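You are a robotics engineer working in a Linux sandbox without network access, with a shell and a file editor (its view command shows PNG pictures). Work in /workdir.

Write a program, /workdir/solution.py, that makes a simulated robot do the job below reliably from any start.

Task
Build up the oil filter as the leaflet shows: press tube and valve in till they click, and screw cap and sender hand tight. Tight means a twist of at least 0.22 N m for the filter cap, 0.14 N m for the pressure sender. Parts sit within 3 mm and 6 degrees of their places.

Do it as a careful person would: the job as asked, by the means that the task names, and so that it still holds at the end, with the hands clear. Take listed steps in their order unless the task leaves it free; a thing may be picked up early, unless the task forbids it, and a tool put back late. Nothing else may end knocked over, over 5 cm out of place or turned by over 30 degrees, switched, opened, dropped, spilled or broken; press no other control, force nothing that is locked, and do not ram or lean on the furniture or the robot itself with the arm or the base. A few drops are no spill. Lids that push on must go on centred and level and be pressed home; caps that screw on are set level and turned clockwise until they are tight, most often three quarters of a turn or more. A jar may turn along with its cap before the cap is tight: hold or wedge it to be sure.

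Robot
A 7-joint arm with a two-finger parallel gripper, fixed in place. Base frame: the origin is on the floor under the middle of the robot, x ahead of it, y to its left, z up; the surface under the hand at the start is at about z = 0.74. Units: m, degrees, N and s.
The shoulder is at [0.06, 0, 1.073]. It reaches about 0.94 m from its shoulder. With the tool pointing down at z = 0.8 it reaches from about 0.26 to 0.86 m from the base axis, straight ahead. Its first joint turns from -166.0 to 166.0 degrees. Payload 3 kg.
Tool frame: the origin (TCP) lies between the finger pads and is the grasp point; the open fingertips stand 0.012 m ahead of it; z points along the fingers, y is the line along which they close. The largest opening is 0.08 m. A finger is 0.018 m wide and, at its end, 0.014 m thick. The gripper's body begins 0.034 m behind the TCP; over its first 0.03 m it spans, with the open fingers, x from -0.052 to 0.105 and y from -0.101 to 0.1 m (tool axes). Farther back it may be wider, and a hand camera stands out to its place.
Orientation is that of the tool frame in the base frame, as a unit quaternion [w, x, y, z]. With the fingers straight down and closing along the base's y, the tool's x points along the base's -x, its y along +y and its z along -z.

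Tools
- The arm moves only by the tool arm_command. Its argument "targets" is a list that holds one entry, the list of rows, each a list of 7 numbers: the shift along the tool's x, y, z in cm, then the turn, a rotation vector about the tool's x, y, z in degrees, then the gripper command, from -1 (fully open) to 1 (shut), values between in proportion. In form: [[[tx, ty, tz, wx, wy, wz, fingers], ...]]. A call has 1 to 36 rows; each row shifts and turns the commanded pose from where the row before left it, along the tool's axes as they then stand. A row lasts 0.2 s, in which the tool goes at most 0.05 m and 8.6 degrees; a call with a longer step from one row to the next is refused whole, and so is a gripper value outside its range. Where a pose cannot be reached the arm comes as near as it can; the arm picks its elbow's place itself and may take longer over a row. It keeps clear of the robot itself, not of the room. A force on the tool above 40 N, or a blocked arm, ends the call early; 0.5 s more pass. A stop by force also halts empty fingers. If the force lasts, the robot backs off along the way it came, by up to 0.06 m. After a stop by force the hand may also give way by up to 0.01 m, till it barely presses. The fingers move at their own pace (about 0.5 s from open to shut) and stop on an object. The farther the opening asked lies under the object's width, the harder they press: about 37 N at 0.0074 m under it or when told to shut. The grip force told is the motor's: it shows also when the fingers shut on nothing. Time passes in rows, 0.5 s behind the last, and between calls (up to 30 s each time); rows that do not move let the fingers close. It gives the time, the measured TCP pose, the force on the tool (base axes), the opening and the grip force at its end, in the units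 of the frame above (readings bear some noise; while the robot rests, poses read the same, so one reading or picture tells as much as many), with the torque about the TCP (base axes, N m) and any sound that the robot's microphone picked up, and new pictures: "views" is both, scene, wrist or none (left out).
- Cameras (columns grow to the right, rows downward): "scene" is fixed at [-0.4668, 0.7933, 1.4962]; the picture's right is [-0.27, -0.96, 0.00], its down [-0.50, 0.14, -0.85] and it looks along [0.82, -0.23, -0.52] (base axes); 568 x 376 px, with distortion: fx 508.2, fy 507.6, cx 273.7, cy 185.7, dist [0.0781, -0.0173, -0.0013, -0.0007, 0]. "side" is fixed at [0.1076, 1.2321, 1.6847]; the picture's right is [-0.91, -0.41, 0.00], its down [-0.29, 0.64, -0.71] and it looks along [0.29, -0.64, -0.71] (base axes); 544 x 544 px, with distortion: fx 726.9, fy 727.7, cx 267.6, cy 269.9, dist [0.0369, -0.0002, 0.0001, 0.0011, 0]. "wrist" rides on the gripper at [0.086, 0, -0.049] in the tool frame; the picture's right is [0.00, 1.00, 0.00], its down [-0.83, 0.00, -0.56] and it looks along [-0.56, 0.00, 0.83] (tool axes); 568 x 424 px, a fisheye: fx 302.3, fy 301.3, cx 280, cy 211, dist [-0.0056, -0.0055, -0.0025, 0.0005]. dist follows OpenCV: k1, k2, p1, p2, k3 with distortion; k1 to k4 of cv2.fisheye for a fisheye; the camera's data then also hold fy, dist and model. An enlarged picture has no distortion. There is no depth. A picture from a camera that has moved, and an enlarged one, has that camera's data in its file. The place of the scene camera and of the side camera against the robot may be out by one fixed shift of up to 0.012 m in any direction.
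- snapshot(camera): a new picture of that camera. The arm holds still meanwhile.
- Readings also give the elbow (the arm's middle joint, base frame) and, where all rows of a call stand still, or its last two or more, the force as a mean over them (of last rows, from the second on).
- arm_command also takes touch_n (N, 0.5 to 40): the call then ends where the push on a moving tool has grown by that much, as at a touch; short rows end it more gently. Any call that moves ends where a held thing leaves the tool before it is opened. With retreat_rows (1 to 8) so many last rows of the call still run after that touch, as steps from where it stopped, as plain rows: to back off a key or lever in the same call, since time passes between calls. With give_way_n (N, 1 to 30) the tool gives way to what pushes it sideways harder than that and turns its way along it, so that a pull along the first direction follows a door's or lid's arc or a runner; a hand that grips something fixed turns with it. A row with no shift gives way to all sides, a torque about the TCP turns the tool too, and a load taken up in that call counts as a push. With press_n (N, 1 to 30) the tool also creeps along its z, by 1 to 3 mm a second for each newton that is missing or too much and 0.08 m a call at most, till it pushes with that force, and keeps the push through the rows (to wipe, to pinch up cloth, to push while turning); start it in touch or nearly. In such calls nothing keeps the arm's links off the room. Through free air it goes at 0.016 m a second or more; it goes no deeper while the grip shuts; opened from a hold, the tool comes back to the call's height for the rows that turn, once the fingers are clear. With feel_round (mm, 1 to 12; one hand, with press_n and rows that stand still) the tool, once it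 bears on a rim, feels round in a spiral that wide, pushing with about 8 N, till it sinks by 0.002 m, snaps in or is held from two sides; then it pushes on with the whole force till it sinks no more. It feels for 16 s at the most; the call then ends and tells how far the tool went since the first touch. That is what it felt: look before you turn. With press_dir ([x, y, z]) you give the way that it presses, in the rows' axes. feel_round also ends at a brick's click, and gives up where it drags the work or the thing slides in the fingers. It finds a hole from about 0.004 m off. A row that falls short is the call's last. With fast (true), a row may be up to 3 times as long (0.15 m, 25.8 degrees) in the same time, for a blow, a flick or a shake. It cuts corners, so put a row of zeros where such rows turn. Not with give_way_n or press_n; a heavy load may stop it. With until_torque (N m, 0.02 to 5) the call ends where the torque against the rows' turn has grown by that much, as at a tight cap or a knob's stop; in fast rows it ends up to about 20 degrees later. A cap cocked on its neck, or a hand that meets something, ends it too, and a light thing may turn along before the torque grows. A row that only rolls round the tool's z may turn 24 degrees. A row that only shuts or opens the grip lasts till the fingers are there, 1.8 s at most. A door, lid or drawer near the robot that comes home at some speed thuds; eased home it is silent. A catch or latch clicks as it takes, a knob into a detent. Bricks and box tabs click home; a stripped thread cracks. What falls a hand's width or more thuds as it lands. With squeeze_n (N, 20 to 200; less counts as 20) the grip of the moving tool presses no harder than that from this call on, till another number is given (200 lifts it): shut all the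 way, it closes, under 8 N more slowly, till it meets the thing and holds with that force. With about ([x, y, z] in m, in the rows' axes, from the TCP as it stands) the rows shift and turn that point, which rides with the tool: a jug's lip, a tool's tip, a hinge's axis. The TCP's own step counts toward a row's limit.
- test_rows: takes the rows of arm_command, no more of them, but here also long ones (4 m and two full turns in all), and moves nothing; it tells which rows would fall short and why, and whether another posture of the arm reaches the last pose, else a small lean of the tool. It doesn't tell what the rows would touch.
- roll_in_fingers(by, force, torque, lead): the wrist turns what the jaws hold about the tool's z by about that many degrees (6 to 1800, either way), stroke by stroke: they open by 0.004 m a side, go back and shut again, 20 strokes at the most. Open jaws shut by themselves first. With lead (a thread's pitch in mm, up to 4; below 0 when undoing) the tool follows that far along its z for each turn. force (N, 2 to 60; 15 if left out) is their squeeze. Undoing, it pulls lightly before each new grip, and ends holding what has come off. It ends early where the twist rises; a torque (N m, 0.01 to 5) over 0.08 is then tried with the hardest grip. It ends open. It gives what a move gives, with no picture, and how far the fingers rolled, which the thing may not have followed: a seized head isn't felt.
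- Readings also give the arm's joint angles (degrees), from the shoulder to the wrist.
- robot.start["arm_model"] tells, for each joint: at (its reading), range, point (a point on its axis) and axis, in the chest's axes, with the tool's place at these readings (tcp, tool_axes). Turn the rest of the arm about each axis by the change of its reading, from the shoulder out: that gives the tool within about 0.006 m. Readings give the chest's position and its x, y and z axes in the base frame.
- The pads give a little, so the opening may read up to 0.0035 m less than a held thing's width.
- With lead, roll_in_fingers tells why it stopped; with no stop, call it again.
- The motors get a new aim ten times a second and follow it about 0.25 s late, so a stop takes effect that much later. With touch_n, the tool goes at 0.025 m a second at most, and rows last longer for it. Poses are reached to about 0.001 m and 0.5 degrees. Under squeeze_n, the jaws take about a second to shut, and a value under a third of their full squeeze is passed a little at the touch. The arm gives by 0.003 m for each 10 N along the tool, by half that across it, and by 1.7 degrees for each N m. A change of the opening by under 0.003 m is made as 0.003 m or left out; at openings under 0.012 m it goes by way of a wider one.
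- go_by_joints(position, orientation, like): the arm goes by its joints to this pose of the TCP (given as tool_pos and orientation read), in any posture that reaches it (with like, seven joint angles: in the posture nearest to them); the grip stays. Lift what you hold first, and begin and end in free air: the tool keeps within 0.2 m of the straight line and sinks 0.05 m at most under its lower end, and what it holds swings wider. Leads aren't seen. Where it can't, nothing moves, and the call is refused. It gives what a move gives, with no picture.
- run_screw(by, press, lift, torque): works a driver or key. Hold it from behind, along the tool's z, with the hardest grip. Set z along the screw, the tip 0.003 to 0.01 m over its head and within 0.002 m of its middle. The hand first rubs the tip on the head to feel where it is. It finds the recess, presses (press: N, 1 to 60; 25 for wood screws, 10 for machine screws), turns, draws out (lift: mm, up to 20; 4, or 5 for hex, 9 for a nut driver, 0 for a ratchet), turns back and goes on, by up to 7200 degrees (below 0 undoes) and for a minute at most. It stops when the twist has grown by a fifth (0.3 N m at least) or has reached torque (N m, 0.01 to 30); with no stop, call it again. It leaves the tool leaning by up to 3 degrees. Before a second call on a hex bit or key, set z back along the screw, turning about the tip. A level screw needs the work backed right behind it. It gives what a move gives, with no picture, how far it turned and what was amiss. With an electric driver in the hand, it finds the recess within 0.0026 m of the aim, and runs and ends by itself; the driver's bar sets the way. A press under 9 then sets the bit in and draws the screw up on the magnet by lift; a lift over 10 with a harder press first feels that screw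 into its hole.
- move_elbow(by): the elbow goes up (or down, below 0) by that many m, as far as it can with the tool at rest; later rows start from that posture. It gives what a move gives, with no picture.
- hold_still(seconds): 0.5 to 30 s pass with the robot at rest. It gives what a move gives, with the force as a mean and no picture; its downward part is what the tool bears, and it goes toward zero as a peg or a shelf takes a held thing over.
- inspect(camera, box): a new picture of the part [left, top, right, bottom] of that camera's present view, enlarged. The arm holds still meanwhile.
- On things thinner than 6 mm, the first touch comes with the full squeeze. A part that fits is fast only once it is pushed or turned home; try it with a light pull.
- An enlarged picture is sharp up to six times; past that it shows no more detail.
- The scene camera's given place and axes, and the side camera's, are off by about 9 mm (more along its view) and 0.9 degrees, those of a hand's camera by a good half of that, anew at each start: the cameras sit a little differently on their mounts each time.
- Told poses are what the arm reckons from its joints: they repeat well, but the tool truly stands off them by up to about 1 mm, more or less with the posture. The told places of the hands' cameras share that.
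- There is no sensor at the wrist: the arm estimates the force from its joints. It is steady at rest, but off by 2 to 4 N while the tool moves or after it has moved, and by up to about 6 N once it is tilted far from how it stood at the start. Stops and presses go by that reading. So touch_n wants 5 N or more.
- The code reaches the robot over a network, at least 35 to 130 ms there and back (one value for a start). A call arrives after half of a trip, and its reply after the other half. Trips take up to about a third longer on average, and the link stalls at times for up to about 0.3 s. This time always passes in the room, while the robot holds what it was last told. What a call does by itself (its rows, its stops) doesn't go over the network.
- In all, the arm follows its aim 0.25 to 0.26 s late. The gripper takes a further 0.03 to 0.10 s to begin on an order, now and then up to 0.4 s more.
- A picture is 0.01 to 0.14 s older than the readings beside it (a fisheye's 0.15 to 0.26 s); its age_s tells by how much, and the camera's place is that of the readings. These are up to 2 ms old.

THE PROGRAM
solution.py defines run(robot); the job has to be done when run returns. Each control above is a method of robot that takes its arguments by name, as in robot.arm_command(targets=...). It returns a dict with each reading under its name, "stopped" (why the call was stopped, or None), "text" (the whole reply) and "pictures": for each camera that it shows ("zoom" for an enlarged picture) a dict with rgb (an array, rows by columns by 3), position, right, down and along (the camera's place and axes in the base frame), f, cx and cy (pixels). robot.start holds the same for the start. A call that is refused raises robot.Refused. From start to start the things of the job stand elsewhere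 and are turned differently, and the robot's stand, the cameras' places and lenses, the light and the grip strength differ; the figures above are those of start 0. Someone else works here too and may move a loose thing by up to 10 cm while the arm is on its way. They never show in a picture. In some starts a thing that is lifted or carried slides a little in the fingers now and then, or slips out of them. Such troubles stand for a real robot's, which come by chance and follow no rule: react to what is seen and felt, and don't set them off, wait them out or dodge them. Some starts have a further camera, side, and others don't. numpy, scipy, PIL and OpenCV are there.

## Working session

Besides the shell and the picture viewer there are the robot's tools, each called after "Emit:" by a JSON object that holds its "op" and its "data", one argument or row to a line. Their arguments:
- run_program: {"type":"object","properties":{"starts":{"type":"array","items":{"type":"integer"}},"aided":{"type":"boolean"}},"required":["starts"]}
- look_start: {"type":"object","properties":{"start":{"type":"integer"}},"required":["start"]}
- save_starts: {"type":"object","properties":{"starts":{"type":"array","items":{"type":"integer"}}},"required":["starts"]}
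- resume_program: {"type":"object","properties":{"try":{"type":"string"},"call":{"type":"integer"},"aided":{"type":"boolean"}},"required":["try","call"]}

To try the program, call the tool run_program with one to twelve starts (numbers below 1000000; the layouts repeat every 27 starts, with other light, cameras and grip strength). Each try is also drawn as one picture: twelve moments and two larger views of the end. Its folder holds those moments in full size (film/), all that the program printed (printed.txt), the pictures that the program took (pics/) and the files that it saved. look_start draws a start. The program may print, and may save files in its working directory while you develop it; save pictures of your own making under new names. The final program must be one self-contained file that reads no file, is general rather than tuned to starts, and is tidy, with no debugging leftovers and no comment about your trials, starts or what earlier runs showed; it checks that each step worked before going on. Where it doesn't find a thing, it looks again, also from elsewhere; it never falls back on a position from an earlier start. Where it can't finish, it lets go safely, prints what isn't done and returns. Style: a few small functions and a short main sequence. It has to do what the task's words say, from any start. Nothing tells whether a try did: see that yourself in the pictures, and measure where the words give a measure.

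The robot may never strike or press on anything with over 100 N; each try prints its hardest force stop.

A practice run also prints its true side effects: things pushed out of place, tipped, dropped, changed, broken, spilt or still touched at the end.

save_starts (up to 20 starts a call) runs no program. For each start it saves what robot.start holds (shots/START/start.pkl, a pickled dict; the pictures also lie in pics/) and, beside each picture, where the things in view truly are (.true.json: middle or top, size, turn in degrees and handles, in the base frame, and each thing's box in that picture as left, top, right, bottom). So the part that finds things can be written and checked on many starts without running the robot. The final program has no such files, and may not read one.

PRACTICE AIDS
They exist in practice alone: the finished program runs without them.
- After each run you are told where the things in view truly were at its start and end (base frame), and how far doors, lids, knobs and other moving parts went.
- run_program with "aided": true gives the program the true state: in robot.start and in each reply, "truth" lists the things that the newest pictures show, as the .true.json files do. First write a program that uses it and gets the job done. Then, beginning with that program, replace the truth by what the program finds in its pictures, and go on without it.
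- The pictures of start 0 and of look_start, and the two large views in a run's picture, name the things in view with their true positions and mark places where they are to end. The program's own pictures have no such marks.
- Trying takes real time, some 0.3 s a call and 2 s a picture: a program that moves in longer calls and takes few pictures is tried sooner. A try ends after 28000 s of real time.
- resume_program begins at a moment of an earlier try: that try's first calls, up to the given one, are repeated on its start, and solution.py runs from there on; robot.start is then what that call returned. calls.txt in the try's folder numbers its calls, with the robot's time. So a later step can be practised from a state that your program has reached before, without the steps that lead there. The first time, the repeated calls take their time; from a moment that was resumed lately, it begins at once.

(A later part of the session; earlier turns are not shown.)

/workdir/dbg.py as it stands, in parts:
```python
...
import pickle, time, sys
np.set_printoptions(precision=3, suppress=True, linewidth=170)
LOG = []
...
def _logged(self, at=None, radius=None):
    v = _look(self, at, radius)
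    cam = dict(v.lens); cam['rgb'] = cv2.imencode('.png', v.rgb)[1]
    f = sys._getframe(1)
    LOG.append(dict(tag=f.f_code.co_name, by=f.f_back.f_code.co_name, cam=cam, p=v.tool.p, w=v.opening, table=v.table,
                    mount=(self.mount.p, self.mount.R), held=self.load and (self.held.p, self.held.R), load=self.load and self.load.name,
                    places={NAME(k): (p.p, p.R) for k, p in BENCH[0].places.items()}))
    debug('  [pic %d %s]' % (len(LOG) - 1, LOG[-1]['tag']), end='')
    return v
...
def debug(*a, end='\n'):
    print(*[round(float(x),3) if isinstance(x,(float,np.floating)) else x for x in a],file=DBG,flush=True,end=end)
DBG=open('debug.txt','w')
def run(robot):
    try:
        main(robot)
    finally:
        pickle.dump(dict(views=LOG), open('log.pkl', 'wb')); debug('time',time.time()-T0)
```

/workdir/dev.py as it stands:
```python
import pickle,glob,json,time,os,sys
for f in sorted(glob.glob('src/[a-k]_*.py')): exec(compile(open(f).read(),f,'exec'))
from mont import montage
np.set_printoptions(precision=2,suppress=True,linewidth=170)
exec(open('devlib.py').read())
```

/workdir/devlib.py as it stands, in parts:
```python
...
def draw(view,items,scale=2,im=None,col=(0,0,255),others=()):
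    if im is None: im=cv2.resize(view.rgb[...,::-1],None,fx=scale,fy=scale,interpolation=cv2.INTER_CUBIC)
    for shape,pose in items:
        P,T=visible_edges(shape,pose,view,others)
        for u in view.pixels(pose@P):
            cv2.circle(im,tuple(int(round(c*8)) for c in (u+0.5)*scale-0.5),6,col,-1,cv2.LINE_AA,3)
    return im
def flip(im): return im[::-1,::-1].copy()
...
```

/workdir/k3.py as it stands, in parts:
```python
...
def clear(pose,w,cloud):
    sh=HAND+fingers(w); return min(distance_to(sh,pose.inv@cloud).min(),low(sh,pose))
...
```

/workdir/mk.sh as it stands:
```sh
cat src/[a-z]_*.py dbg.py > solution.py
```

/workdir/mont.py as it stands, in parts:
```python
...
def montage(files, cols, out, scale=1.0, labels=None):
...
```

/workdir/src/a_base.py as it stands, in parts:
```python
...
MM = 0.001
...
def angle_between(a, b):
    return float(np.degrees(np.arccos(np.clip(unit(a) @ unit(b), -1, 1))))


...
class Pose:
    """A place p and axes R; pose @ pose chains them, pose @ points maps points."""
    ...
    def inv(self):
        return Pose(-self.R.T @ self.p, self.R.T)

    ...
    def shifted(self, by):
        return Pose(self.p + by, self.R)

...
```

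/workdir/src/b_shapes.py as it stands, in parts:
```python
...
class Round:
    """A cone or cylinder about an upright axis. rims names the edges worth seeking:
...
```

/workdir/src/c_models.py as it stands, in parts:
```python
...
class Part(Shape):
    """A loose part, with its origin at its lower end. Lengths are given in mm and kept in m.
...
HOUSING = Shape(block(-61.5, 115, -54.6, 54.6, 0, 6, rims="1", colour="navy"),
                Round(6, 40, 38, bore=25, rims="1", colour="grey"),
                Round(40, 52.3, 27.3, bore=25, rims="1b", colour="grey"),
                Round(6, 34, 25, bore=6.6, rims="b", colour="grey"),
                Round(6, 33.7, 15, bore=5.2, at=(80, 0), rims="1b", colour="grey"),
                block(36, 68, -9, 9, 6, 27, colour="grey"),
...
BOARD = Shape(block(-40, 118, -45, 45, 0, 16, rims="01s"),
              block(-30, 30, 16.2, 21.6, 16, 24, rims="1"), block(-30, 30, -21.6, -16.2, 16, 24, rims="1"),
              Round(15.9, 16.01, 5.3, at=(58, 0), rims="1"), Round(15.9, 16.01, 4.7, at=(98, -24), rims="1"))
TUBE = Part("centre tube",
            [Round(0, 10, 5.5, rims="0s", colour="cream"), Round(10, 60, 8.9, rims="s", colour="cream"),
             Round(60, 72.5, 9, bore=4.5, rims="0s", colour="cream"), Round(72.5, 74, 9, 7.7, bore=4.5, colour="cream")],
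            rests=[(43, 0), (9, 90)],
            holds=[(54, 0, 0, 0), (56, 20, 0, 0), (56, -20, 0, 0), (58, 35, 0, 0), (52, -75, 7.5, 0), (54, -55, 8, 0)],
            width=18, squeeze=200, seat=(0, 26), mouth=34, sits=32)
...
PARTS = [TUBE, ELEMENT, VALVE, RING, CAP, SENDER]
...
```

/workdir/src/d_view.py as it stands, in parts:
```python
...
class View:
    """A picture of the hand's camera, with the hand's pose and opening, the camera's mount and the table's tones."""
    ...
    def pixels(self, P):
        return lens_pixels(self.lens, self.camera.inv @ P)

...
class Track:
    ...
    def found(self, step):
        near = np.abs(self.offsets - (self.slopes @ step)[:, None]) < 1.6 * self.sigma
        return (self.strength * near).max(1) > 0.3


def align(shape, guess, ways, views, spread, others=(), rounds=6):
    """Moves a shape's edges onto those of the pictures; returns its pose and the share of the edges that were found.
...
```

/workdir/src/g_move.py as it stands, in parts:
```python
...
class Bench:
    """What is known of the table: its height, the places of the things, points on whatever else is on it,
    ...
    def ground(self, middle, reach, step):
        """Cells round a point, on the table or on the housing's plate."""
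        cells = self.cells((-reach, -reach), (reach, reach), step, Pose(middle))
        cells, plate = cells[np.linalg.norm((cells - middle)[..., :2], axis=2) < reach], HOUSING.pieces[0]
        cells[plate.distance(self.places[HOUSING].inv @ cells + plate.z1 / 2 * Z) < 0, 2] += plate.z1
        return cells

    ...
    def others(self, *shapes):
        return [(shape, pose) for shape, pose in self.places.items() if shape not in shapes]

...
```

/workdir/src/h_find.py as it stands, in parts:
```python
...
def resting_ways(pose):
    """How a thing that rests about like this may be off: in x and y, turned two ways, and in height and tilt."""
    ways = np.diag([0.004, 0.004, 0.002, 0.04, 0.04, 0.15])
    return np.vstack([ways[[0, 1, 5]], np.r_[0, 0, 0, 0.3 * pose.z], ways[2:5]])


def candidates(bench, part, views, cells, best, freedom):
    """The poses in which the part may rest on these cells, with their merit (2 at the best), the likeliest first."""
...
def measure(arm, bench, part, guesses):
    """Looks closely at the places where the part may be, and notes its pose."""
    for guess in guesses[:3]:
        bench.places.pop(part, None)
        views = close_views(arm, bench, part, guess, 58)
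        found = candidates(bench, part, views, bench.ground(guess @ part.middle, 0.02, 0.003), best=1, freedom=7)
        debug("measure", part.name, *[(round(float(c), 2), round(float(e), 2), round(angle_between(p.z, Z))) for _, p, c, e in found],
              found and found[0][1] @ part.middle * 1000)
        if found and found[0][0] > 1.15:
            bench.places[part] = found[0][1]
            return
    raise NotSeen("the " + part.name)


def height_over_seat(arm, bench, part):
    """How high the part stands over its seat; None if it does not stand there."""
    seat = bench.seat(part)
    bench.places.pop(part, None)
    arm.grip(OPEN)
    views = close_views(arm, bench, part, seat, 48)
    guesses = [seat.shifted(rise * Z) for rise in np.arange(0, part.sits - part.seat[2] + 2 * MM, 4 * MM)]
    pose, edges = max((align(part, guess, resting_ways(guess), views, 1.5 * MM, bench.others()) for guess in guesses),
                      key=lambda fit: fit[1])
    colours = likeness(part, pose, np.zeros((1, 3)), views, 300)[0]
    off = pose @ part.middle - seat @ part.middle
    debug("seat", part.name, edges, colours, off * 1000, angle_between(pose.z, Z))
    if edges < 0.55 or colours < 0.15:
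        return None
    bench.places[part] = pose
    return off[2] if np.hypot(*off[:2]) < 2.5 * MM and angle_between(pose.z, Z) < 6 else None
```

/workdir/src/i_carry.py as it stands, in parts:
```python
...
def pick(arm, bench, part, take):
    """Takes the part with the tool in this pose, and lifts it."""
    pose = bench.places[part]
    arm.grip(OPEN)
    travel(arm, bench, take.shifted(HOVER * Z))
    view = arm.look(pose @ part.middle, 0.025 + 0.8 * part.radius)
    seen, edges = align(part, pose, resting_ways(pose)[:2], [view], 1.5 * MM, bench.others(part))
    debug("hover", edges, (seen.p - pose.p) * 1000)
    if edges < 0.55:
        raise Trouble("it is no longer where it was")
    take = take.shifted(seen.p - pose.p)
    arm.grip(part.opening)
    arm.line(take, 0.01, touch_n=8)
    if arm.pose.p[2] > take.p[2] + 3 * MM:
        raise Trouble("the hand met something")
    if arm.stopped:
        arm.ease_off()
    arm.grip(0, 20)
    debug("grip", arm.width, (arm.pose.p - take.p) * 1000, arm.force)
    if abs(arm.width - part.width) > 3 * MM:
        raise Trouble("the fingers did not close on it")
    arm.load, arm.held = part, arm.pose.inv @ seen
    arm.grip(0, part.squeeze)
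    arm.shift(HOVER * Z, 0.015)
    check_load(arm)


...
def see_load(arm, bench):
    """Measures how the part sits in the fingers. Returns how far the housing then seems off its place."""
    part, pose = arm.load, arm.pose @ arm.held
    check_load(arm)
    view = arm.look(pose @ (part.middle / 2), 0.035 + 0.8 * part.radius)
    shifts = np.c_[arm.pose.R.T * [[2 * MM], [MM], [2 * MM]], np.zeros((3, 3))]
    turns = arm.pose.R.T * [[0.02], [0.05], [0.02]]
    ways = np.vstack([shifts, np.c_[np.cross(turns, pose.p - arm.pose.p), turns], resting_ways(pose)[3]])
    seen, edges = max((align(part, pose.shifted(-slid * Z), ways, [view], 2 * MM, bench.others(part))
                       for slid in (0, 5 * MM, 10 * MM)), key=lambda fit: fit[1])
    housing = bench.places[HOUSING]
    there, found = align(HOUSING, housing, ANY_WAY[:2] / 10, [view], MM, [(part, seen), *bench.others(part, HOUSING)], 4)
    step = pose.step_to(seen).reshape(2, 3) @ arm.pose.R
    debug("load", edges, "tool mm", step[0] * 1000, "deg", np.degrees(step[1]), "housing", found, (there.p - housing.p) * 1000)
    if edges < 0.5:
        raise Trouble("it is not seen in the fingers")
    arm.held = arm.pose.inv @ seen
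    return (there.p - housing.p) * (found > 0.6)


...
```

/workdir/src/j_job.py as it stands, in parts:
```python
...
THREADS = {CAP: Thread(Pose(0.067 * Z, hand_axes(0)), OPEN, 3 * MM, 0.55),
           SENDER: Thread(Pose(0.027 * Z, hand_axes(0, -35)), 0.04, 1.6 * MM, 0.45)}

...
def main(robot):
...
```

```bash
cd /workdir && ls runs | tail -40; cat runs/031*/printed.txt | head -60
```

```text
005_start0
006_start0
007_start0
008_start0
009_start0
010_start0
011_start0
012_start0
013_start0
014_start0
015_start0
016_start0
017_start0
018_start0
019_start0
020_start0
021_start0
022_start0
023_start0
024_start0
025_start0
026_start0
027_start0
028_start0
029_start0
030_start0
031_start0
032_start0
033_start0
033_start18
033_start4
034_start1
034_start12
034_start18
034_start19
034_start2
034_start22
034_start5
034_start6
034_start7
start keys ['stopped', 'text', 't', 'tool_pos', 'orientation', 'force', 'wrist_torque', 'width', 'grasp_force', 'joint angles', 'elbow', 'chest position', 'chest axes', 'taken', 'truth', 'pictures', 'arm_model'] ['side']
0 open dp [-0.4 -0.   4.7] F [2.6 1.3 0.5] w 0.0319 hand -46.0 T [-0.02  0.18  0.18]  False
0 back dp [-0.2 -0.   0. ] F [2.4 0.2 0.6] w 0.0319 hand 11.3 T [ 0.    0.22 -0.05]  False
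0 shut dp [-0.2 -0.2 -0.1] F [ 2.4 -0.4  1. ] w 0.0178 hand 10.9 T [0.   0.18 0.01]  False
0 creep dp [-0.3 -0.2 -0.1] F [2.6 1.1 0.8] w 0.0178 hand 9.5 T [-0.01  0.21  0.27]  False
   TRUTH {'name': 'pressure sender', 'centre': [0.499, 0.435, 0.79], 'size': [0.028, 0.024, 0.049], 'yaw': -169.0, 'tilt': 0, 'foot_top_z': [0.765, 0.814]}
1 creep dp [-0.4 -0.3 -0.1] F [2.  1.9 0.4] w 0.0178 hand 7.2 T [0.02 0.25 0.15]  False
2 creep dp [-0.6 -0.3 -0.1] F [ 2.9  1.3 -0.2] w 0.0178 hand 5.3 T [0.06 0.32 0.11]  False
3 creep dp [-0.4 -0.2 -0.1] F [ 2.  -1.6  0.1] w 0.0178 hand 3.4 T [0.02 0.37 0.22]  False
4 creep dp [-0.4 -0.3 -0.1] F [ 2.5  1.5 -0.3] w 0.0178 hand 1.3 T [-0.08  0.23  0.33]  False
5 creep dp [-0.4 -0.3 -0.1] F [2.4 1.1 0.9] w 0.0178 hand -0.7 T [-0.02  0.24  0.34]  False
   TRUTH {'name': 'pressure sender', 'centre': [0.499, 0.435, 0.79], 'size': [0.028, 0.024, 0.049], 'yaw': -169.0, 'tilt': 0, 'foot_top_z': [0.765, 0.814]}
6 creep dp [-0.6 -0.3 -0.1] F [2.7 1.6 1.3] w 0.0178 hand -2.6 T [0.01 0.17 0.28]  False
7 creep dp [-0.5 -0.3 -0.1] F [2.3 0.6 1.5] w 0.0178 hand -4.2 T [0.04 0.11 0.25]  False
8 creep dp [-0.5 -0.2 -0.1] F [1.9 0.9 1.3] w 0.0178 hand -6.6 T [0.07 0.01 0.06]  False
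9 creep dp [-0.5 -0.2 -0.1] F [ 0.3 -2.9  1.8] w 0.0178 hand -8.5 T [0.04 0.04 0.13]  False
10 creep dp [-0.5 -0.2 -0.1] F [ 1.5 -0.3  0.6] w 0.0178 hand -10.8 T [ 0.01 -0.02  0.06]  False
   TRUTH {'name': 'pressure sender', 'centre': [0.499, 0.435, 0.79], 'size': [0.028, 0.024, 0.049], 'yaw': -169.0, 'tilt': 0, 'foot_top_z': [0.765, 0.814]}
11 creep dp [-0.5 -0.2 -0.1] F [ 1.1 -3.4  0.1] w 0.0178 hand -12.8 T [-0.07  0.07  0.07]  False
12 creep dp [-0.6 -0.2 -0.1] F [ 2.4 -0.7 -0.6] w 0.0178 hand -14.8 T [0.17 0.14 0.05]  False
13 creep dp [-0.6 -0.2 -0.1] F [-0.5 -0.8  0. ] w 0.0178 hand -16.5 T [0.08 0.23 0.06]  False
14 creep dp [-0.7 -0.2  0. ] F [ 0.9  0.  -0.4] w 0.0178 hand -18.5 T [0.13 0.2  0.11]  False
15 creep dp [-0.5 -0.3  0. ] F [ 2.7 -0.6 -0.9] w 0.0178 hand -20.6 T [0.19 0.3  0.14]  False
   TRUTH {'name': 'pressure sender', 'centre': [0.499, 0.435, 0.79], 'size': [0.028, 0.024, 0.049], 'yaw': -169.0, 'tilt': 0, 'foot_top_z': [0.765, 0.814]}
16 creep dp [-0.6 -0.2  0. ] F [ 3.1 -0.1 -0.7] w 0.0178 hand -22.5 T [0.13 0.21 0.26]  False
17 creep dp [-0.7 -0.2 -0.1] F [ 0.1  0.8 -0.4] w 0.0178 hand -24.5 T [0.07 0.16 0.34]  False
18 creep dp [-0.5 -0.3 -0.1] F [ 2.7  0.9 -0.7] w 0.0181 hand -26.4 T [0.04 0.13 0.34]  False
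19 creep dp [-0.5 -0.2 -0.1] F [ 2.7  0.8 -0.8] w 0.0178 hand -28.9 T [0.01 0.22 0.12]  False
20 creep dp [-0.5 -0.2 -0.1] F [ 3.   0.6 -1. ] w 0.0178 hand -30.6 T [0.12 0.26 0.21]  False
   TRUTH {'name': 'pressure sender', 'centre': [0.499, 0.435, 0.79], 'size': [0.028, 0.024, 0.049], 'yaw': -169.0, 'tilt': 0, 'foot_top_z': [0.765, 0.814]}
21 creep dp [-0.7 -0.2 -0.1] F [-0.6  0.9 -0.6] w 0.0178 hand -32.5 T [0.08 0.24 0.24]  False
22 creep dp [-0.5 -0.3 -0.1] F [ 1.8  0.3 -0.9] w 0.0178 hand -34.7 T [0.04 0.17 0.25]  False
23 creep dp [-0.3 -0.4 -0.1] F [ 2.3 -0.4 -0.6] w 0.0178 hand -36.8 T [0.14 0.2  0.21]  False
24 creep dp [-0.1 -0.5 -0.1] F [ 1.1 -2.7 -1. ] w 0.0178 hand -38.8 T [0.21 0.12 0.09]  False
25 creep dp [-0.  -0.6 -0.2] F [ 2.  -3.2 -0.4] w 0.0178 hand -40.7 T [0.24 0.17 0.16]  False
   TRUTH {'name': 'pressure sender', 'centre': [0.499, 0.435, 0.79], 'size': [0.028, 0.024, 0.049], 'yaw': -169.0, 'tilt': 0, 'foot_top_z': [0.765, 0.814]}
26 creep dp [-0.2 -0.4 -0.2] F [ 0.7 -4.2 -0.4] w 0.0178 hand -42.9 T [0.17 0.18 0.17]  False
27 creep dp [-0.3 -0.3 -0.2] F [ 1.9 -3.3 -0.9] w 0.0178 hand -44.6 T [0.13 0.18 0.23]  False
28 creep dp [-0.4 -0.2 -0.2] F [ 3.5 -0.9 -1.2] w 0.0178 hand -46.4 T [0.11 0.3  0.33]  False
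29 creep dp [-0.4 -0.2 -0.2] F [ 3.8  0.7 -1.7] w 0.0178 hand -48.6 T [0.09 0.37 0.43]  False
30 creep dp [-0.4 -0.2 -0.2] F [ 2.5  0.7 -1. ] w 0.0178 hand -50.4 T [0.16 0.27 0.38]  False
   TRUTH {'name': 'pressure sender', 'centre': [0.499, 0.435, 0.79], 'size': [0.028, 0.024, 0.049], 'yaw': -169.0, 'tilt': 0, 'foot_top_z': [0.765, 0.814]}
31 creep dp [-0.3 -0.3 -0.3] F [ 4.1  0.8 -1.3] w 0.0178 hand -52.7 T [0.13 0.24 0.35]  False
32 creep dp [-0.4 -0.2 -0.3] F [ 3.9  0.8 -1.2] w 0.0178 hand -54.8 T [0.08 0.3  0.33]  False
33 creep dp [-0.4 -0.2 -0.3] F [ 3.8  0.8 -1.1] w 0.0181 hand -56.7 T [0.   0.28 0.3 ]  False
34 creep dp [-0.4 -0.3 -0.3] F [ 3.   0.9 -0.9] w 0.0178 hand -58.8 T [-0.02  0.18  0.18]  False
35 creep dp [-0.4 -0.3 -0.3] F [ 3.4  1.3 -0.8] w 0.0178 hand -60.6 T [-0.05  0.25  0.2 ]  False
   TRUTH {'name': 'pressure sender', 'centre': [0.499, 0.435, 0.79], 'size': [0.028, 0.024, 0.049], 'yaw': -169.0, 'tilt': 0, 'foot_top_z': [0.765, 0.814]}
36 creep dp [-0.5 -0.2 -0.2] F [3.3 1.1 0. ] w 0.0178 hand -62.9 T [-0.05  0.17  0.2 ]  False
37 creep dp [-0.4 -0.3 -0.3] F [ 4.4  0.4 -0.4] w 0.0178 hand -64.7 T [0.01 0.26 0.32]  False
38 creep dp [-0.4 -0.1 -0.3] F [3.8 0.  0. ] w 0.0178 hand -66.7 T [-0.05  0.12  0.35]  False
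39 creep dp [-0.4 -0.2 -0.3] F [ 4.6 -0.3 -0.1] w 0.0178 hand -68.7 T [0.06 0.12 0.47]  False
39 open dp [-0.5 -0.2 -0.2] F [ 3.6 -0.7 -0.6] w 0.0319 hand -69.3 T [0.14 0.17 0.2 ]  False
   TRUTH {'name': 'pressure sender', 'centre': [0.499, 0.435, 0.79], 'size': [0.028, 0.024, 0.049], 'yaw': -169.0, 'tilt': 0, 'foot_top_z': [0.765, 0.814]}
```

```bash
cd /workdir && sed -i 's/Thread(Pose(0.027 \* Z, hand_axes(0, -35))/Thread(Pose(0.027 * Z, hand_axes(0, -40))/' src/j_job.py && sh mk.sh && python -c "import solution" && rm -f debug.txt
```

```text
(no output)
```

Emit:
{"op": "run_program", "data": {
  "starts": [0]
}}

```text
start 0: the program ran to its end; ended at 585 s after 255 calls; force stops 1, the hardest at 41 N; side effects: none; picture: runs/035_start0/film.png
truly, at the start (base frame, m): filter element middle [0.585, 0.54, 0.771], turned 90.0 degrees; sealing ring middle [0.565, 0.363, 0.766], turned -43.0 degrees; centre tube middle [0.615, 0.452, 0.783], turned -43.0 degrees; bypass valve middle [0.365, 0.392, 0.751], turned -59.0 degrees; filter cap middle [0.366, 0.674, 0.773], turned -95.0 degrees; pressure sender middle [0.635, 0.239, 0.751], turned -2.0 degrees; slim relay middle [0.159, 0.716, 0.763], turned -45.0 degrees; cube relay middle [0.122, 0.753, 0.763], turned -45.0 degrees; cube relay middle [0.199, 0.756, 0.763], turned -45.0 degrees
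truly, at the end (base frame, m): filter element middle [0.585, 0.54, 0.771], turned 90.0 degrees; sealing ring middle [0.565, 0.363, 0.766], turned -43.0 degrees; centre tube middle [0.449, 0.5, 0.797], turned -48.0 degrees; bypass valve middle [0.365, 0.392, 0.751], turned -59.0 degrees; filter cap middle [0.366, 0.674, 0.773], turned -95.0 degrees; pressure sender middle [0.635, 0.239, 0.751], turned -2.0 degrees; parts board middle [0.592, 0.392, 0.752], turned -43.0 degrees; slim relay middle [0.159, 0.716, 0.763], turned -45.0 degrees; cube relay middle [0.199, 0.756, 0.763], turned -45.0 degrees; fuse puller middle [0.238, 0.795, 0.765], turned -45.0 degrees; leaflet middle [0.685, 0.706, 0.873], turned -45.0 degrees; relay carrier middle [0.18, 0.774, 0.748], turned -45.0 degrees; cube relay middle [0.122, 0.753, 0.763], turned -45.0 degrees; slim relay middle [0.162, 0.793, 0.763], turned -45.0 degrees; cube relay middle [0.202, 0.832, 0.763], turned -45.0 degrees
centre tube: the centre tube was not found
centre tube: the centre tube was not found
centre tube: the centre tube was not found
centre tube: the centre tube was not found
centre tube: the centre tube was not found
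centre tube: there is no place to look from
centre tube: the centre tube was not found
not done: centre tube, filter element, bypass valve, sealing ring, filter cap, pressure sender
```

```bash
cd /workdir && head -c 5000 runs/035_start0/debug.txt
```

```text
  [pic 0 sweep]spot 0.596 [0.443 0.494 0.74 ] -49.0
  [pic 1 measure_housing]spot 0.519 [0.442 0.493 0.74 ] -49.0
  [pic 2 measure_housing]  cal 0.885 [0.437 0.49  0.741]
  [pic 3 measure_housing]  cal 0.868 [0.44  0.486 0.741]
  [pic 4 measure_housing]  cal 0.931 [0.442 0.492 0.741]
  [pic 5 measure_housing]  cal 0.927 [0.442 0.491 0.739]
  [pic 6 measure_housing]  cal 0.938 [0.442 0.491 0.74 ]
housing [0.442 0.491 0.739] -44.896 [-3.25  -3.763  2.551 -5.938 -0.171  0.58 ]
===== centre tube None False t 29.248
  [pic 7 overview]  [pic 8 overview]  [pic 9 overview]survey filter cap (1.26, 90, array([368., 697., 772.])) (1.25, 90, array([368., 697., 772.]))
survey filter element (1.74, 0, array([585., 540., 770.])) (0.78, 90, array([580., 534., 762.]))
survey centre tube (1.68, 0, array([614., 451., 782.])) (0.95, 90, array([649., 453., 748.]))
survey sealing ring (1.82, 0, array([564., 363., 765.]))
survey pressure sender (1.59, 96, array([635., 239., 750.])) (1.05, 0, array([636., 247., 764.]))
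survey bypass valve (1.74, 0, array([365., 392., 750.])) (1.05, 91, array([367., 391., 750.]))
board [0.89, 0.71, 0.59, 0.52, 0.51, 0.5] 47.15
  [pic 10 close_views]  [pic 11 close_views]measure centre tube (0.73, 0.93, 0) [614.836 451.465 777.571]
plan 1.0 (36.29338025170528, 0.0, 48.02784381719036, 0.0)
  [pic 12 pick]hover 0.848 [1.442 1.948 0.   ]
grip 0.018 [-0.078 -0.213 -0.171] [ 1.   0.3 -0.7]
  [pic 13 see_load]load 0.832 tool mm [-2.851 -0.523  2.68 ] deg [ 0.094 -4.549 -6.021] housing 0.898 [ 0.248 -0.125  0.   ]
  [pic 14 see_load]load 0.813 tool mm [-6.223  1.994  6.693] deg [-0.76  -7.752 -9.115] housing 0.905 [0.332 0.4   0.   ]
lowered 23.785 [0.  0.9 0.6] False
 press 12 [-1.4 -2.1 11.4] [444.8 495.9 822.9] False
 press 18 [-0.1 -1.  18. ] [445.5 496.5 822.6] False
 press 24 [ 2.1  1.2 22.1] [446.7 498.5 821.8] False
 press 30 [ 3.   3.8 28.4] [448.  499.9 820.8] False
  STOP stopped in row 5: the force on the tool passed its limit at 41 N (the readings are from after the stop); the commanded pose is now the measured one t 82.3 [ 0.6 -0.3  1. ]
 shove [ 0.6 -0.3  1. ] [450.4 503.  818.4] False stopped in row 5: the force on the tool passed its limit at 41 N (the readings are from after the stop); the commanded pose is now the measured one
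released [ 0.8 -0.1  0.8] [0.1 0.1 0. ]
  [pic 15 close_views]  [pic 16 close_views]seat centre tube 0.403 0.121 [-1.468 -1.563  0.592] 4.924
===== centre tube None False t 130.795
  [pic 17 overview]  [pic 18 overview]  [pic 19 overview]survey filter cap (1.46, 89, array([366., 673., 773.])) (1.25, 90, array([368., 697., 772.]))
survey filter element (1.74, 0, array([585., 539., 770.])) (0.85, 90, array([578., 535., 762.]))
survey centre tube (1.02, 0, array([440., 486., 788.])) (0.97, 89, array([679., 572., 749.]))
survey sealing ring (1.83, 0, array([565., 363., 765.]))
survey pressure sender (1.59, 96, array([636., 239., 750.])) (1.03, 0, array([637., 247., 764.]))
survey bypass valve (1.75, 0, array([366., 391., 750.]))
board [0.94, 0.88, 0.74, 0.56, 0.53, 0.53] 47.123
  [pic 20 close_views]  [pic 21 close_views]measure centre tube []
  [pic 22 close_views]  [pic 23 close_views]measure centre tube (0.24, 0.41, 87) [675.766 584.211 750.065]
  [pic 24 close_views]  [pic 25 close_views]measure centre tube (0.24, 0.41, 93) [747.1   517.568 746.081]
TROUBLE the centre tube was not found None
  [pic 26 close_views]  [pic 27 close_views]seat centre tube 0.396 0.086 [-2.495 -1.065  4.085] 2.269
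===== centre tube None False t 216.458
  [pic 28 overview]  [pic 29 overview]  [pic 30 overview]  [pic 31 overview]  [pic 32 overview]  [pic 33 overview]survey filter cap (1.46, 89, array([366., 673., 773.])) (1.19, 88, array([ 67., 839., 773.]))
survey filter element (1.74, 0, array([585., 539., 770.])) (0.83, 90, array([580., 534., 762.]))
survey centre tube (1.02, 91, array([743., 518., 747.])) (0.97, 0, array([441., 488., 788.]))
survey sealing ring (1.78, 0, array([565., 362., 765.]))
survey pressure sender (1.55, 96, array([636., 238., 750.])) (0.9, 97, array([375., 394., 750.]))
survey bypass valve (1.71, 0, array([366., 391., 750.]))
board [0.93, 0.9, 0.74, 0.58, 0.53, 0.51] 47.261
  [pic 34 close_views]  [pic 35 close_views]measure centre tube (0.28, 0.43, 94) [746.391 517.668 746.487]
  [pic 36 close_views]  [pic 37 close_views]measure centre tube []
TROUBLE the centre tube was not found None
  [pic 38 close_views]  [pic 39 close_views]seat centre tube 0.393 0.084 [-2.218 -1.466  2.321] 1.452
===== centre tube None False t 348.114
  [pic 40 overview]  [pic 41 overview]  [pic 42 overview]  [pic 43 overview]  [pic 44 overview]  [pic 45 overview]survey filter cap (1.4, 90, array([366., 673., 772.])) (1.14, 85, array([ 83., 862., 776.]))
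survey filter element (1.72, 0, array([585., 539., 770.])) (0.84, 90, array([579., 532., 762.]))
survey centre tube (0.93, 90, array([744., 518., 748.])) (0.76, 90, array([863.,  89., 748.]))
survey sealing ring (1.75, 0, array([565., 362
```

View /workdir/runs/035_start0/film.png

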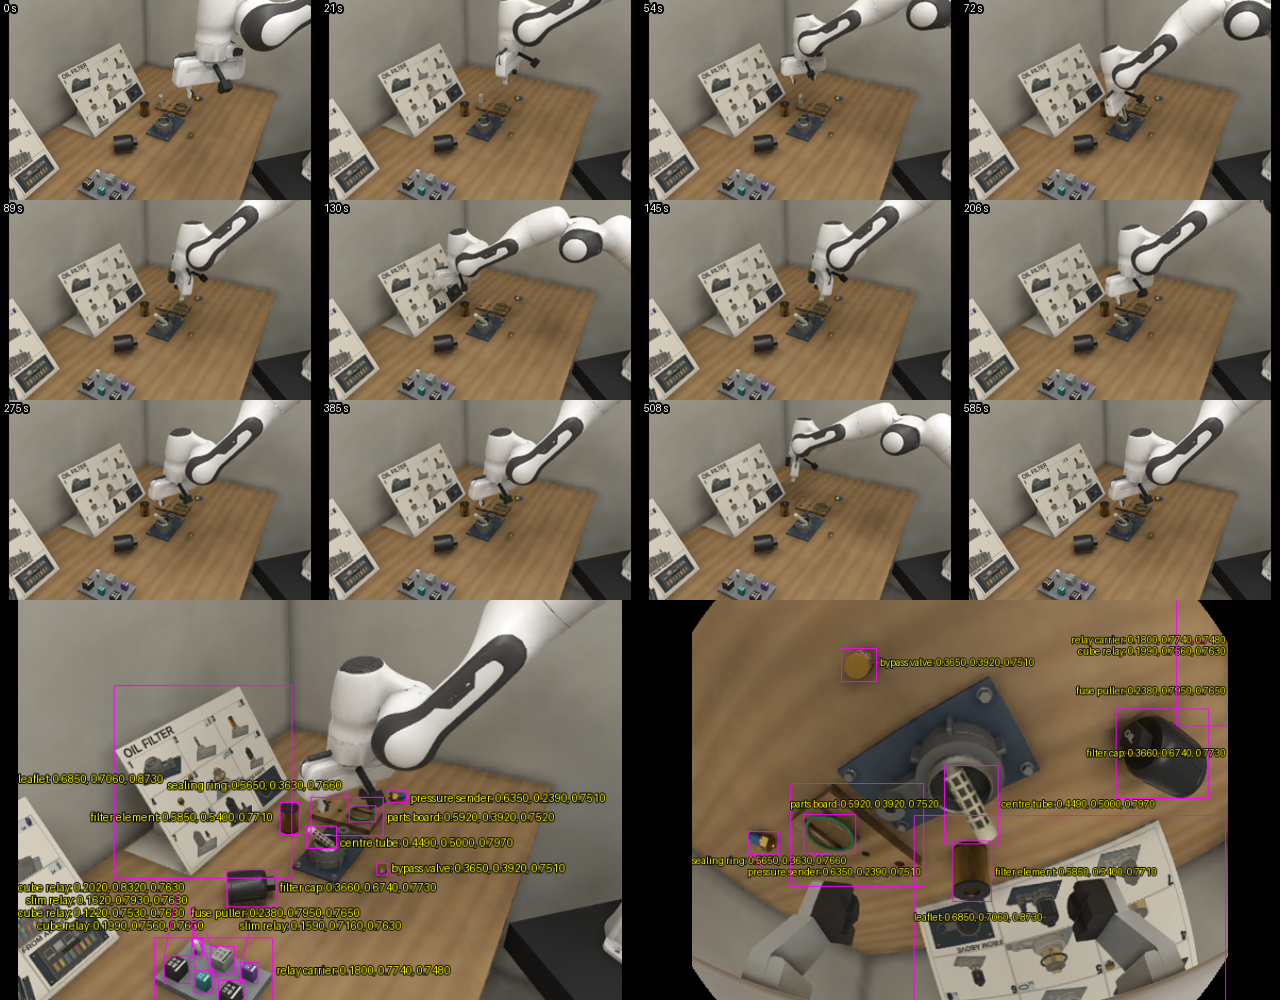

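```bash
cd /workdir && cat >> devlib.py <<'E'

BYNAME={p.name:p for p in PARTS}; BYNAME.update(housing=HOUSING,board=BOARD)
class Log:
    def __init__(s,run):
        s.path=glob.glob(f'runs/{run}')[0] if not os.path.exists(run) else run
        s.L=pickle.load(open(s.path+'/log.pkl','rb'))['views']
    def view(s,i,mount=None):
        d=s.L[i]; cam=dict(d['cam']); cam['rgb']=cv2.imdecode(cam['rgb'],1)
        return View(cam,d['p'],d['w'],mount or Pose(*d['mount']),d['table'])
    def places(s,i): return {BYNAME[k]:Pose(*p) for k,p in s.L[i]['places'].items()}
    def held(s,i): return Pose(*s.L[i]['held'])
    def load(s,i): return BYNAME.get(s.L[i]['load'])
    def bench(s,i):
        b=Bench.__new__(Bench); b.places=s.places(i); b.height=b.places[HOUSING].p[2]; b.clutter=np.zeros((0,3)); b.moves=dict.fromkeys(PARTS,0); b.missed=False
        b.bounds=ConvexHull(np.array([[-2,-2],[2,-2],[2,2],[-2,2.]])); return b
    def show(s,i,scale=1):
        v=s.view(i); items=[(k,p) for k,p in s.places(i).items() if k is not s.load(i)]
        if s.load(i): items.append((s.load(i),v.tool@s.held(i)))
        im=None
        for k,p in items: im=draw(v,[(k,p)],scale,im,others=[o for o in items if o[0] is not k])
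        return flip(im if im is not None else draw(v,[],scale))
E
cat > q1.py <<'E'
exec(open('dev.py').read())
L=Log('035_start0')
T=L.places(12)[TUBE]
ims=[flip(draw(L.view(i),[(TUBE,T)],1)) for i in (10,11,12)]+[L.show(13),L.show(14),L.show(15)]
print([i.shape for i in ims])
montage(ims,3,'v/a.png')
E
python q1.py; cat mont.py
```

```text
[(568, 568, 3), (568, 568, 3), (568, 568, 3), (568, 568, 3), (568, 568, 3), (568, 568, 3)]
import sys, cv2, numpy as np
def montage(files, cols, out, scale=1.0, labels=None):
    ims=[cv2.imread(f) if isinstance(f,str) else f for f in files]
    h=max(i.shape[0] for i in ims); w=max(i.shape[1] for i in ims)
    rows=(len(ims)+cols-1)//cols
    M=np.zeros((rows*h,cols*w,3),np.uint8)
    for k,i in enumerate(ims):
        i=i.copy()
        if labels: cv2.putText(i,str(labels[k]),(5,20),0,0.7,(0,255,255),2)
        M[(k//cols)*h:(k//cols)*h+i.shape[0],(k%cols)*w:(k%cols)*w+i.shape[1]]=i
    if scale!=1: M=cv2.resize(M,None,fx=scale,fy=scale,interpolation=cv2.INTER_AREA if scale<1 else cv2.INTER_CUBIC)
    cv2.imwrite(out,M)
if __name__=='__main__':
    out=sys.argv[1]; cols=int(sys.argv[2]); sc=float(sys.argv[3]); fs=sys.argv[4:]
    montage(fs,cols,out,sc,[f.split('/')[-1][:-4] for f in fs])
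```

View /workdir/v/a.png

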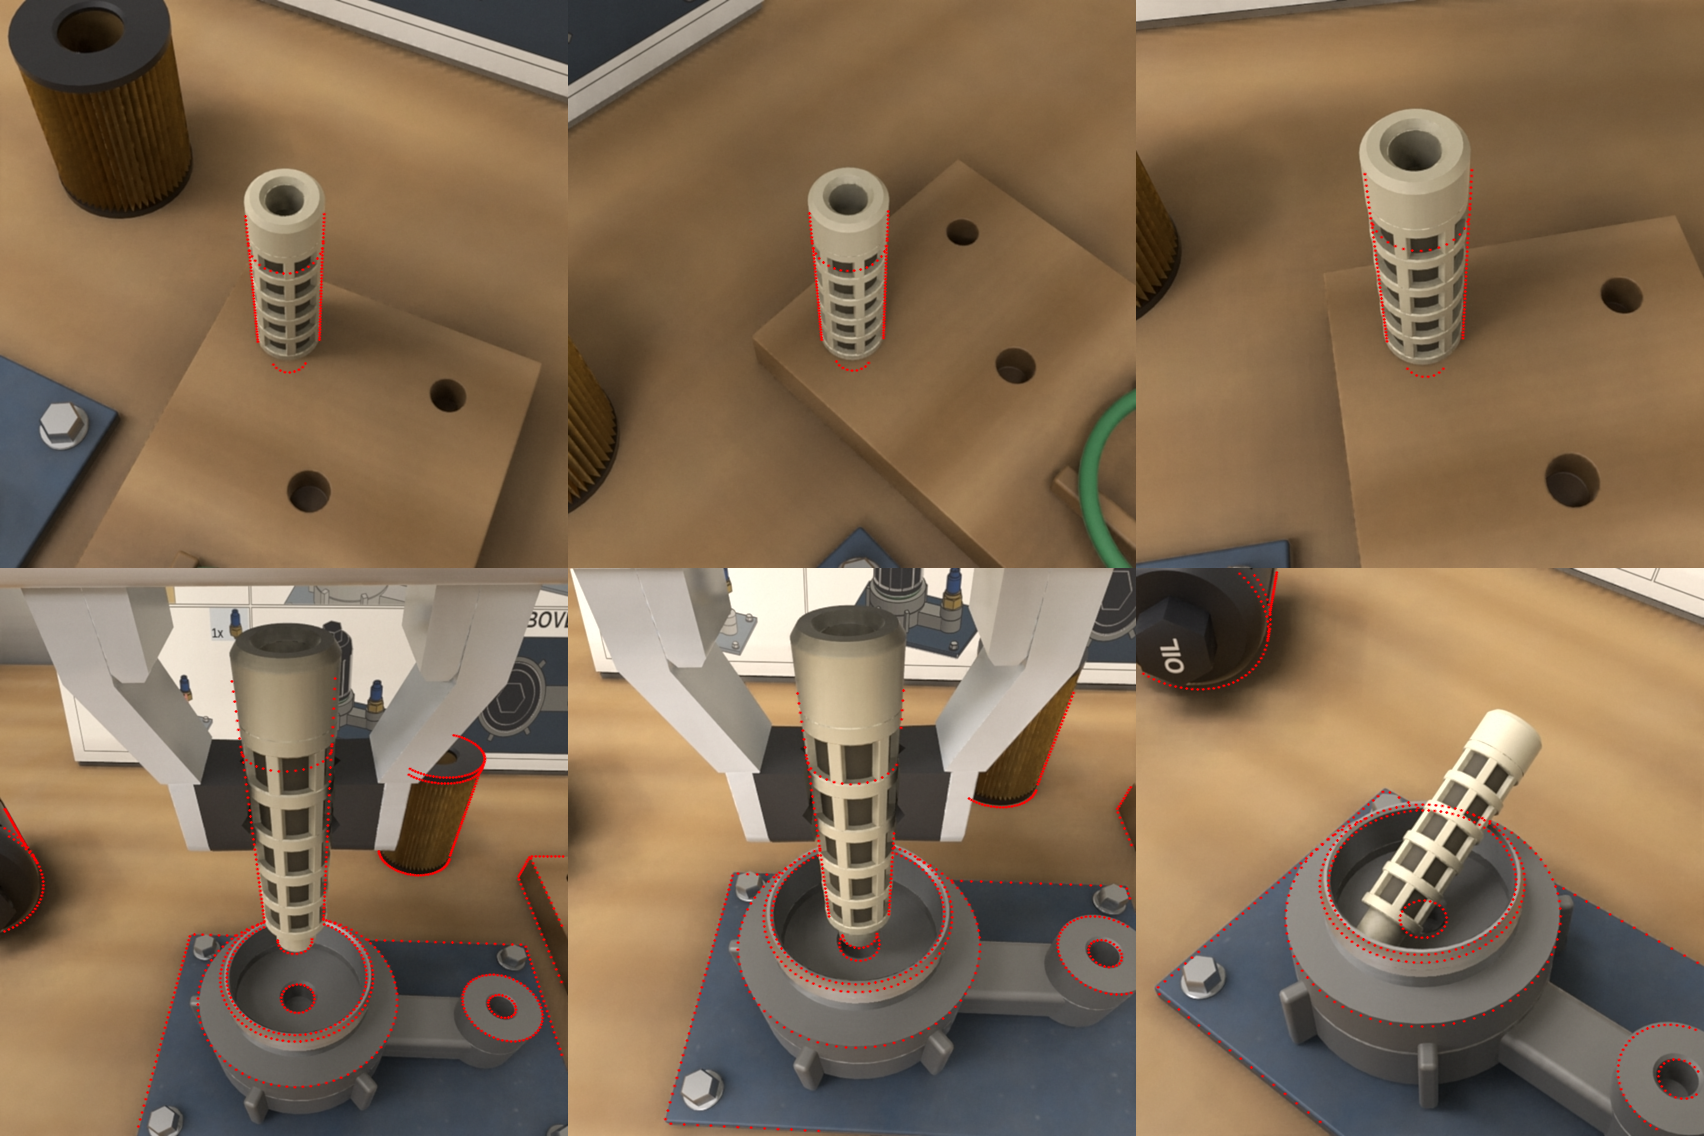

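```bash
cd /workdir && cat > q2.py <<'E'
exec(open('dev.py').read())
L=Log('035_start0')
b=L.bench(12)
T2=Part("t",[Round(0, 10, 5.5, rims="0s", colour="cream"), Round(10, 72.5, 9, bore=4.5, rims="01sb", colour="cream"), Round(72.5, 74, 9, 7.7, bore=6, rims="1b",colour="cream")],
  rests=[(43,0)],holds=[],width=18,squeeze=1,seat=(0,0),mouth=0,sits=0)
V=[L.view(i) for i in (10,11,12)]
g=Pose([0.6148,0.4518,b.height+0.006])
p,s=align(T2,g,resting_ways(g)[[0,1,6-2]],V,1*MM,b.others(TUBE)); print(p.p*1e3-[0,0,b.height*1e3],s)
def crop(v,pose,z,half=70,sc=4):
    im=draw(v,[(T2,pose)],sc,others=b.others(TUBE)); u=(v.pixels(pose@(z*MM*Z))*sc).astype(int)
    return flip(im[max(0,u[1]-half*sc):u[1]+half*sc,max(0,u[0]-half*sc):u[0]+half*sc])
v=L.view(13); g=v.tool@L.held(13); g=g.shifted([0,0,0])
print((v.tool.inv@g).p*1e3)
g=v.tool@Pose(np.array([0,0,48.8])*MM,L.held(13).R)
ims=[crop(V[0],p,70),crop(V[2],p,70),crop(V[2],p,12),crop(v,g,68),crop(v,g,8)]
montage(ims,3,'v/a.png')
E
python q2.py
```

```text
[614.77 451.6    5.04] 0.854419410745234
[-0.11  0.08 53.83]
```

View /workdir/v/a.png

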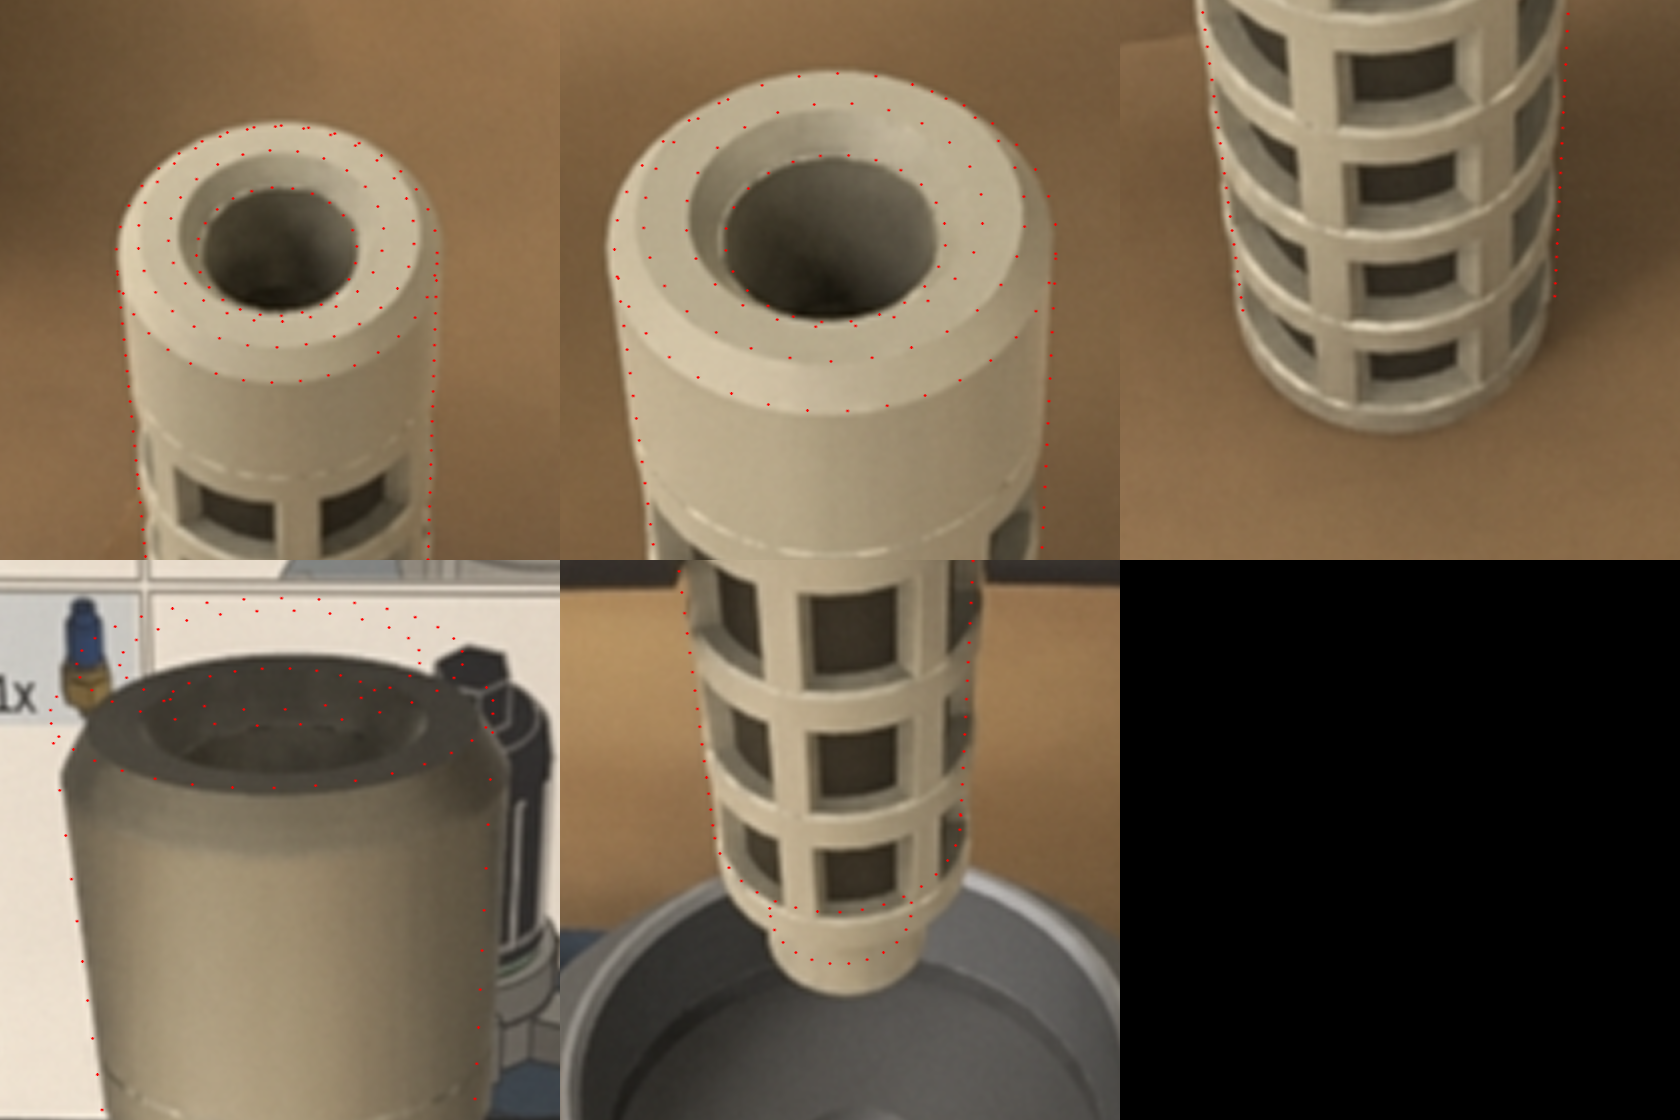

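```bash
cd /workdir && python - <<'E'
import re
p='src/c_models.py'; s=open(p).read()
old=s[s.index('            [Round(0, 10, 5.5, rims="0s"'):s.index('            rests=[(43, 0), (9, 90)]')]
s=s.replace(old,'''            [Round(0, 10, 5.5, rims="0s", colour="cream"), Round(10, 72.5, 8.9, bore=4.5, rims="0sb", colour="cream"),
             Round(72.5, 74, 9, 7.7, bore=5.7, rims="1", colour="cream")],
''').replace('rests=[(43, 0), (9, 90)]','rests=[(42.5, 0), (9, 90)]')
open(p,'w').write(s)
p='src/i_carry.py'; s=open(p).read()
s=s.replace("[[2 * MM], [MM], [2 * MM]]","[[0.5 * MM], [0.3 * MM], [0.5 * MM]]").replace("[[0.02], [0.05], [0.02]]","[[0.004], [0.006], [0.004]]")
s=s.replace('''np.degrees(step[1]), "housing", found, (there.p - housing.p) * 1000)''','''np.degrees(step[1])[:2], "housing", found, (there.p - housing.p)[:2] * 1000, err(part, seen))''')
s=s.replace('''debug("hover", edges, (seen.p - pose.p) * 1000)''','''debug("hover", edges, (seen.p - pose.p) * 1000, err(part, seen))''')
open(p,'w').write(s)
p='src/h_find.py'; s=open(p).read()
s=s.replace('''found and found[0][1] @ part.middle * 1000)''','''found and found[0][1] @ part.middle * 1000, found and err(part, found[0][1]))''')
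s=s.replace('''off * 1000, angle_between(pose.z, Z))''','''off * 1000, angle_between(pose.z, Z), err(part, pose))''')
open(p,'w').write(s)
p='dbg.py'; s=open(p).read()
s=s.replace("np.set_printoptions(precision=3,","np.set_printoptions(precision=2,")
s=s.replace("held=self.load and","truth=dict(TRUTH), held=self.load and")
s=s.replace('''def run(robot):
    try:
        main(robot)''','''TRUTH = {}
def err(part, pose):
    t = TRUTH.get(part.name)
    return '' if t is None else 'ERR %s tilt %.1f/%s' % (((pose @ part.middle - t['centre']) * 1000).round(1), angle_between(pose.z, Z), t.get('tilt'))
class Spy:
    def __init__(self, robot): self.r = robot; self.start = robot.start; self.Refused = robot.Refused
    def __getattr__(self, name):
        def call(**k):
            reply = getattr(self.r, name)(**k)
            if name in ('inspect', 'snapshot'):
                TRUTH.clear(); TRUTH.update({t['name']: t for t in reply.get('truth') or []})
            return reply
        return call
def run(robot):
    try:
        main(Spy(robot))''')
open(p,'w').write(s)
E
echo "def err(*a): return ''" >> devlib.py
cat > q3.py <<'E'
exec(open('dev.py').read())
L=Log('035_start0')
b=L.bench(10); V=[L.view(i) for i in (10,11)]
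f=candidates(b,TUBE,V,b.ground(np.array([.614,.451,.78]),0.02,0.003),1,7); print([(round(m,2),(p@TUBE.middle*1e3),angle_between(p.z,Z)) for m,p,*_ in f])
class A: pass
for i in (13,14):
    arm=A(); v=L.view(i); arm.load=TUBE; arm.pose=v.tool; arm.width=0.018; arm.look=lambda *a:v
    arm.held=Pose(np.array([2.4,0,48.8])*MM,L.held(13).R)
    see_load(arm,L.bench(i)); print(arm.held.p*1e3)
E
python q3.py
```

```text
[(np.float64(1.68), array([614.85, 451.46, 781.21]), 0.10967857639673761)]
load 0.705 tool mm [-1.89 -0.3   3.59] deg [-0.04 -0.69] housing 0.9 [ 0.25 -0.13] 
[ 0.51 -0.3  52.39]
load 0.921 tool mm [-0.11 -0.36  1.13] deg [-0.13 -0.54] housing 0.905 [0.33 0.4 ] 
[ 2.29 -0.36 49.93]
```

```bash
cd /workdir && cat > q3.py <<'E'
exec(open('dev.py').read())
L=Log('035_start0'); ims=[]
for i in (13,14):
    v=L.view(i); b=L.bench(i); held=Pose(np.array([2.4,0,48.8])*MM,L.held(13).R); pose=v.tool@held
    shifts = np.c_[v.tool.R.T * [[0.5 * MM], [0.3*MM], [0.5 * MM]], np.zeros((3, 3))]
    turns = v.tool.R.T * [[0.004], [0.006], [0.004]]
    ways = np.vstack([shifts, np.c_[np.cross(turns, pose.p - v.tool.p), turns]])
    for slid in (0,5,10):
        p,s=align(TUBE,pose.shifted(-slid*MM*Z),ways,[v],2*MM,b.others(TUBE)); print(i,slid,s,(v.tool.inv@p).p*1e3,angle_between(p.z,-v.tool.z))
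        ims.append(flip(draw(v,[(TUBE,p)],1.5))[:650,250:600])
montage(ims,6,'v/a.png')
E
python q3.py
```

```text
13 0 0.717391304347826 [ 1.47 -0.55 47.81] 0.3926630277404535
13 5 0.7214285714285714 [ 0.49 -0.3  52.47] 0.47664533427944433
13 10 0.524822695035461 [ 0.52 -0.36 57.22] 0.5976250976659406
14 0 0.9136690647482014 [ 2.3  -0.37 49.96] 0.3780261715560887
14 5 0.7254901960784313 [ 0.03 -0.21 52.98] 0.1790692523331112
14 10 0.5352112676056338 [ 0.82 -0.31 57.36] 0.29031865602287316
```

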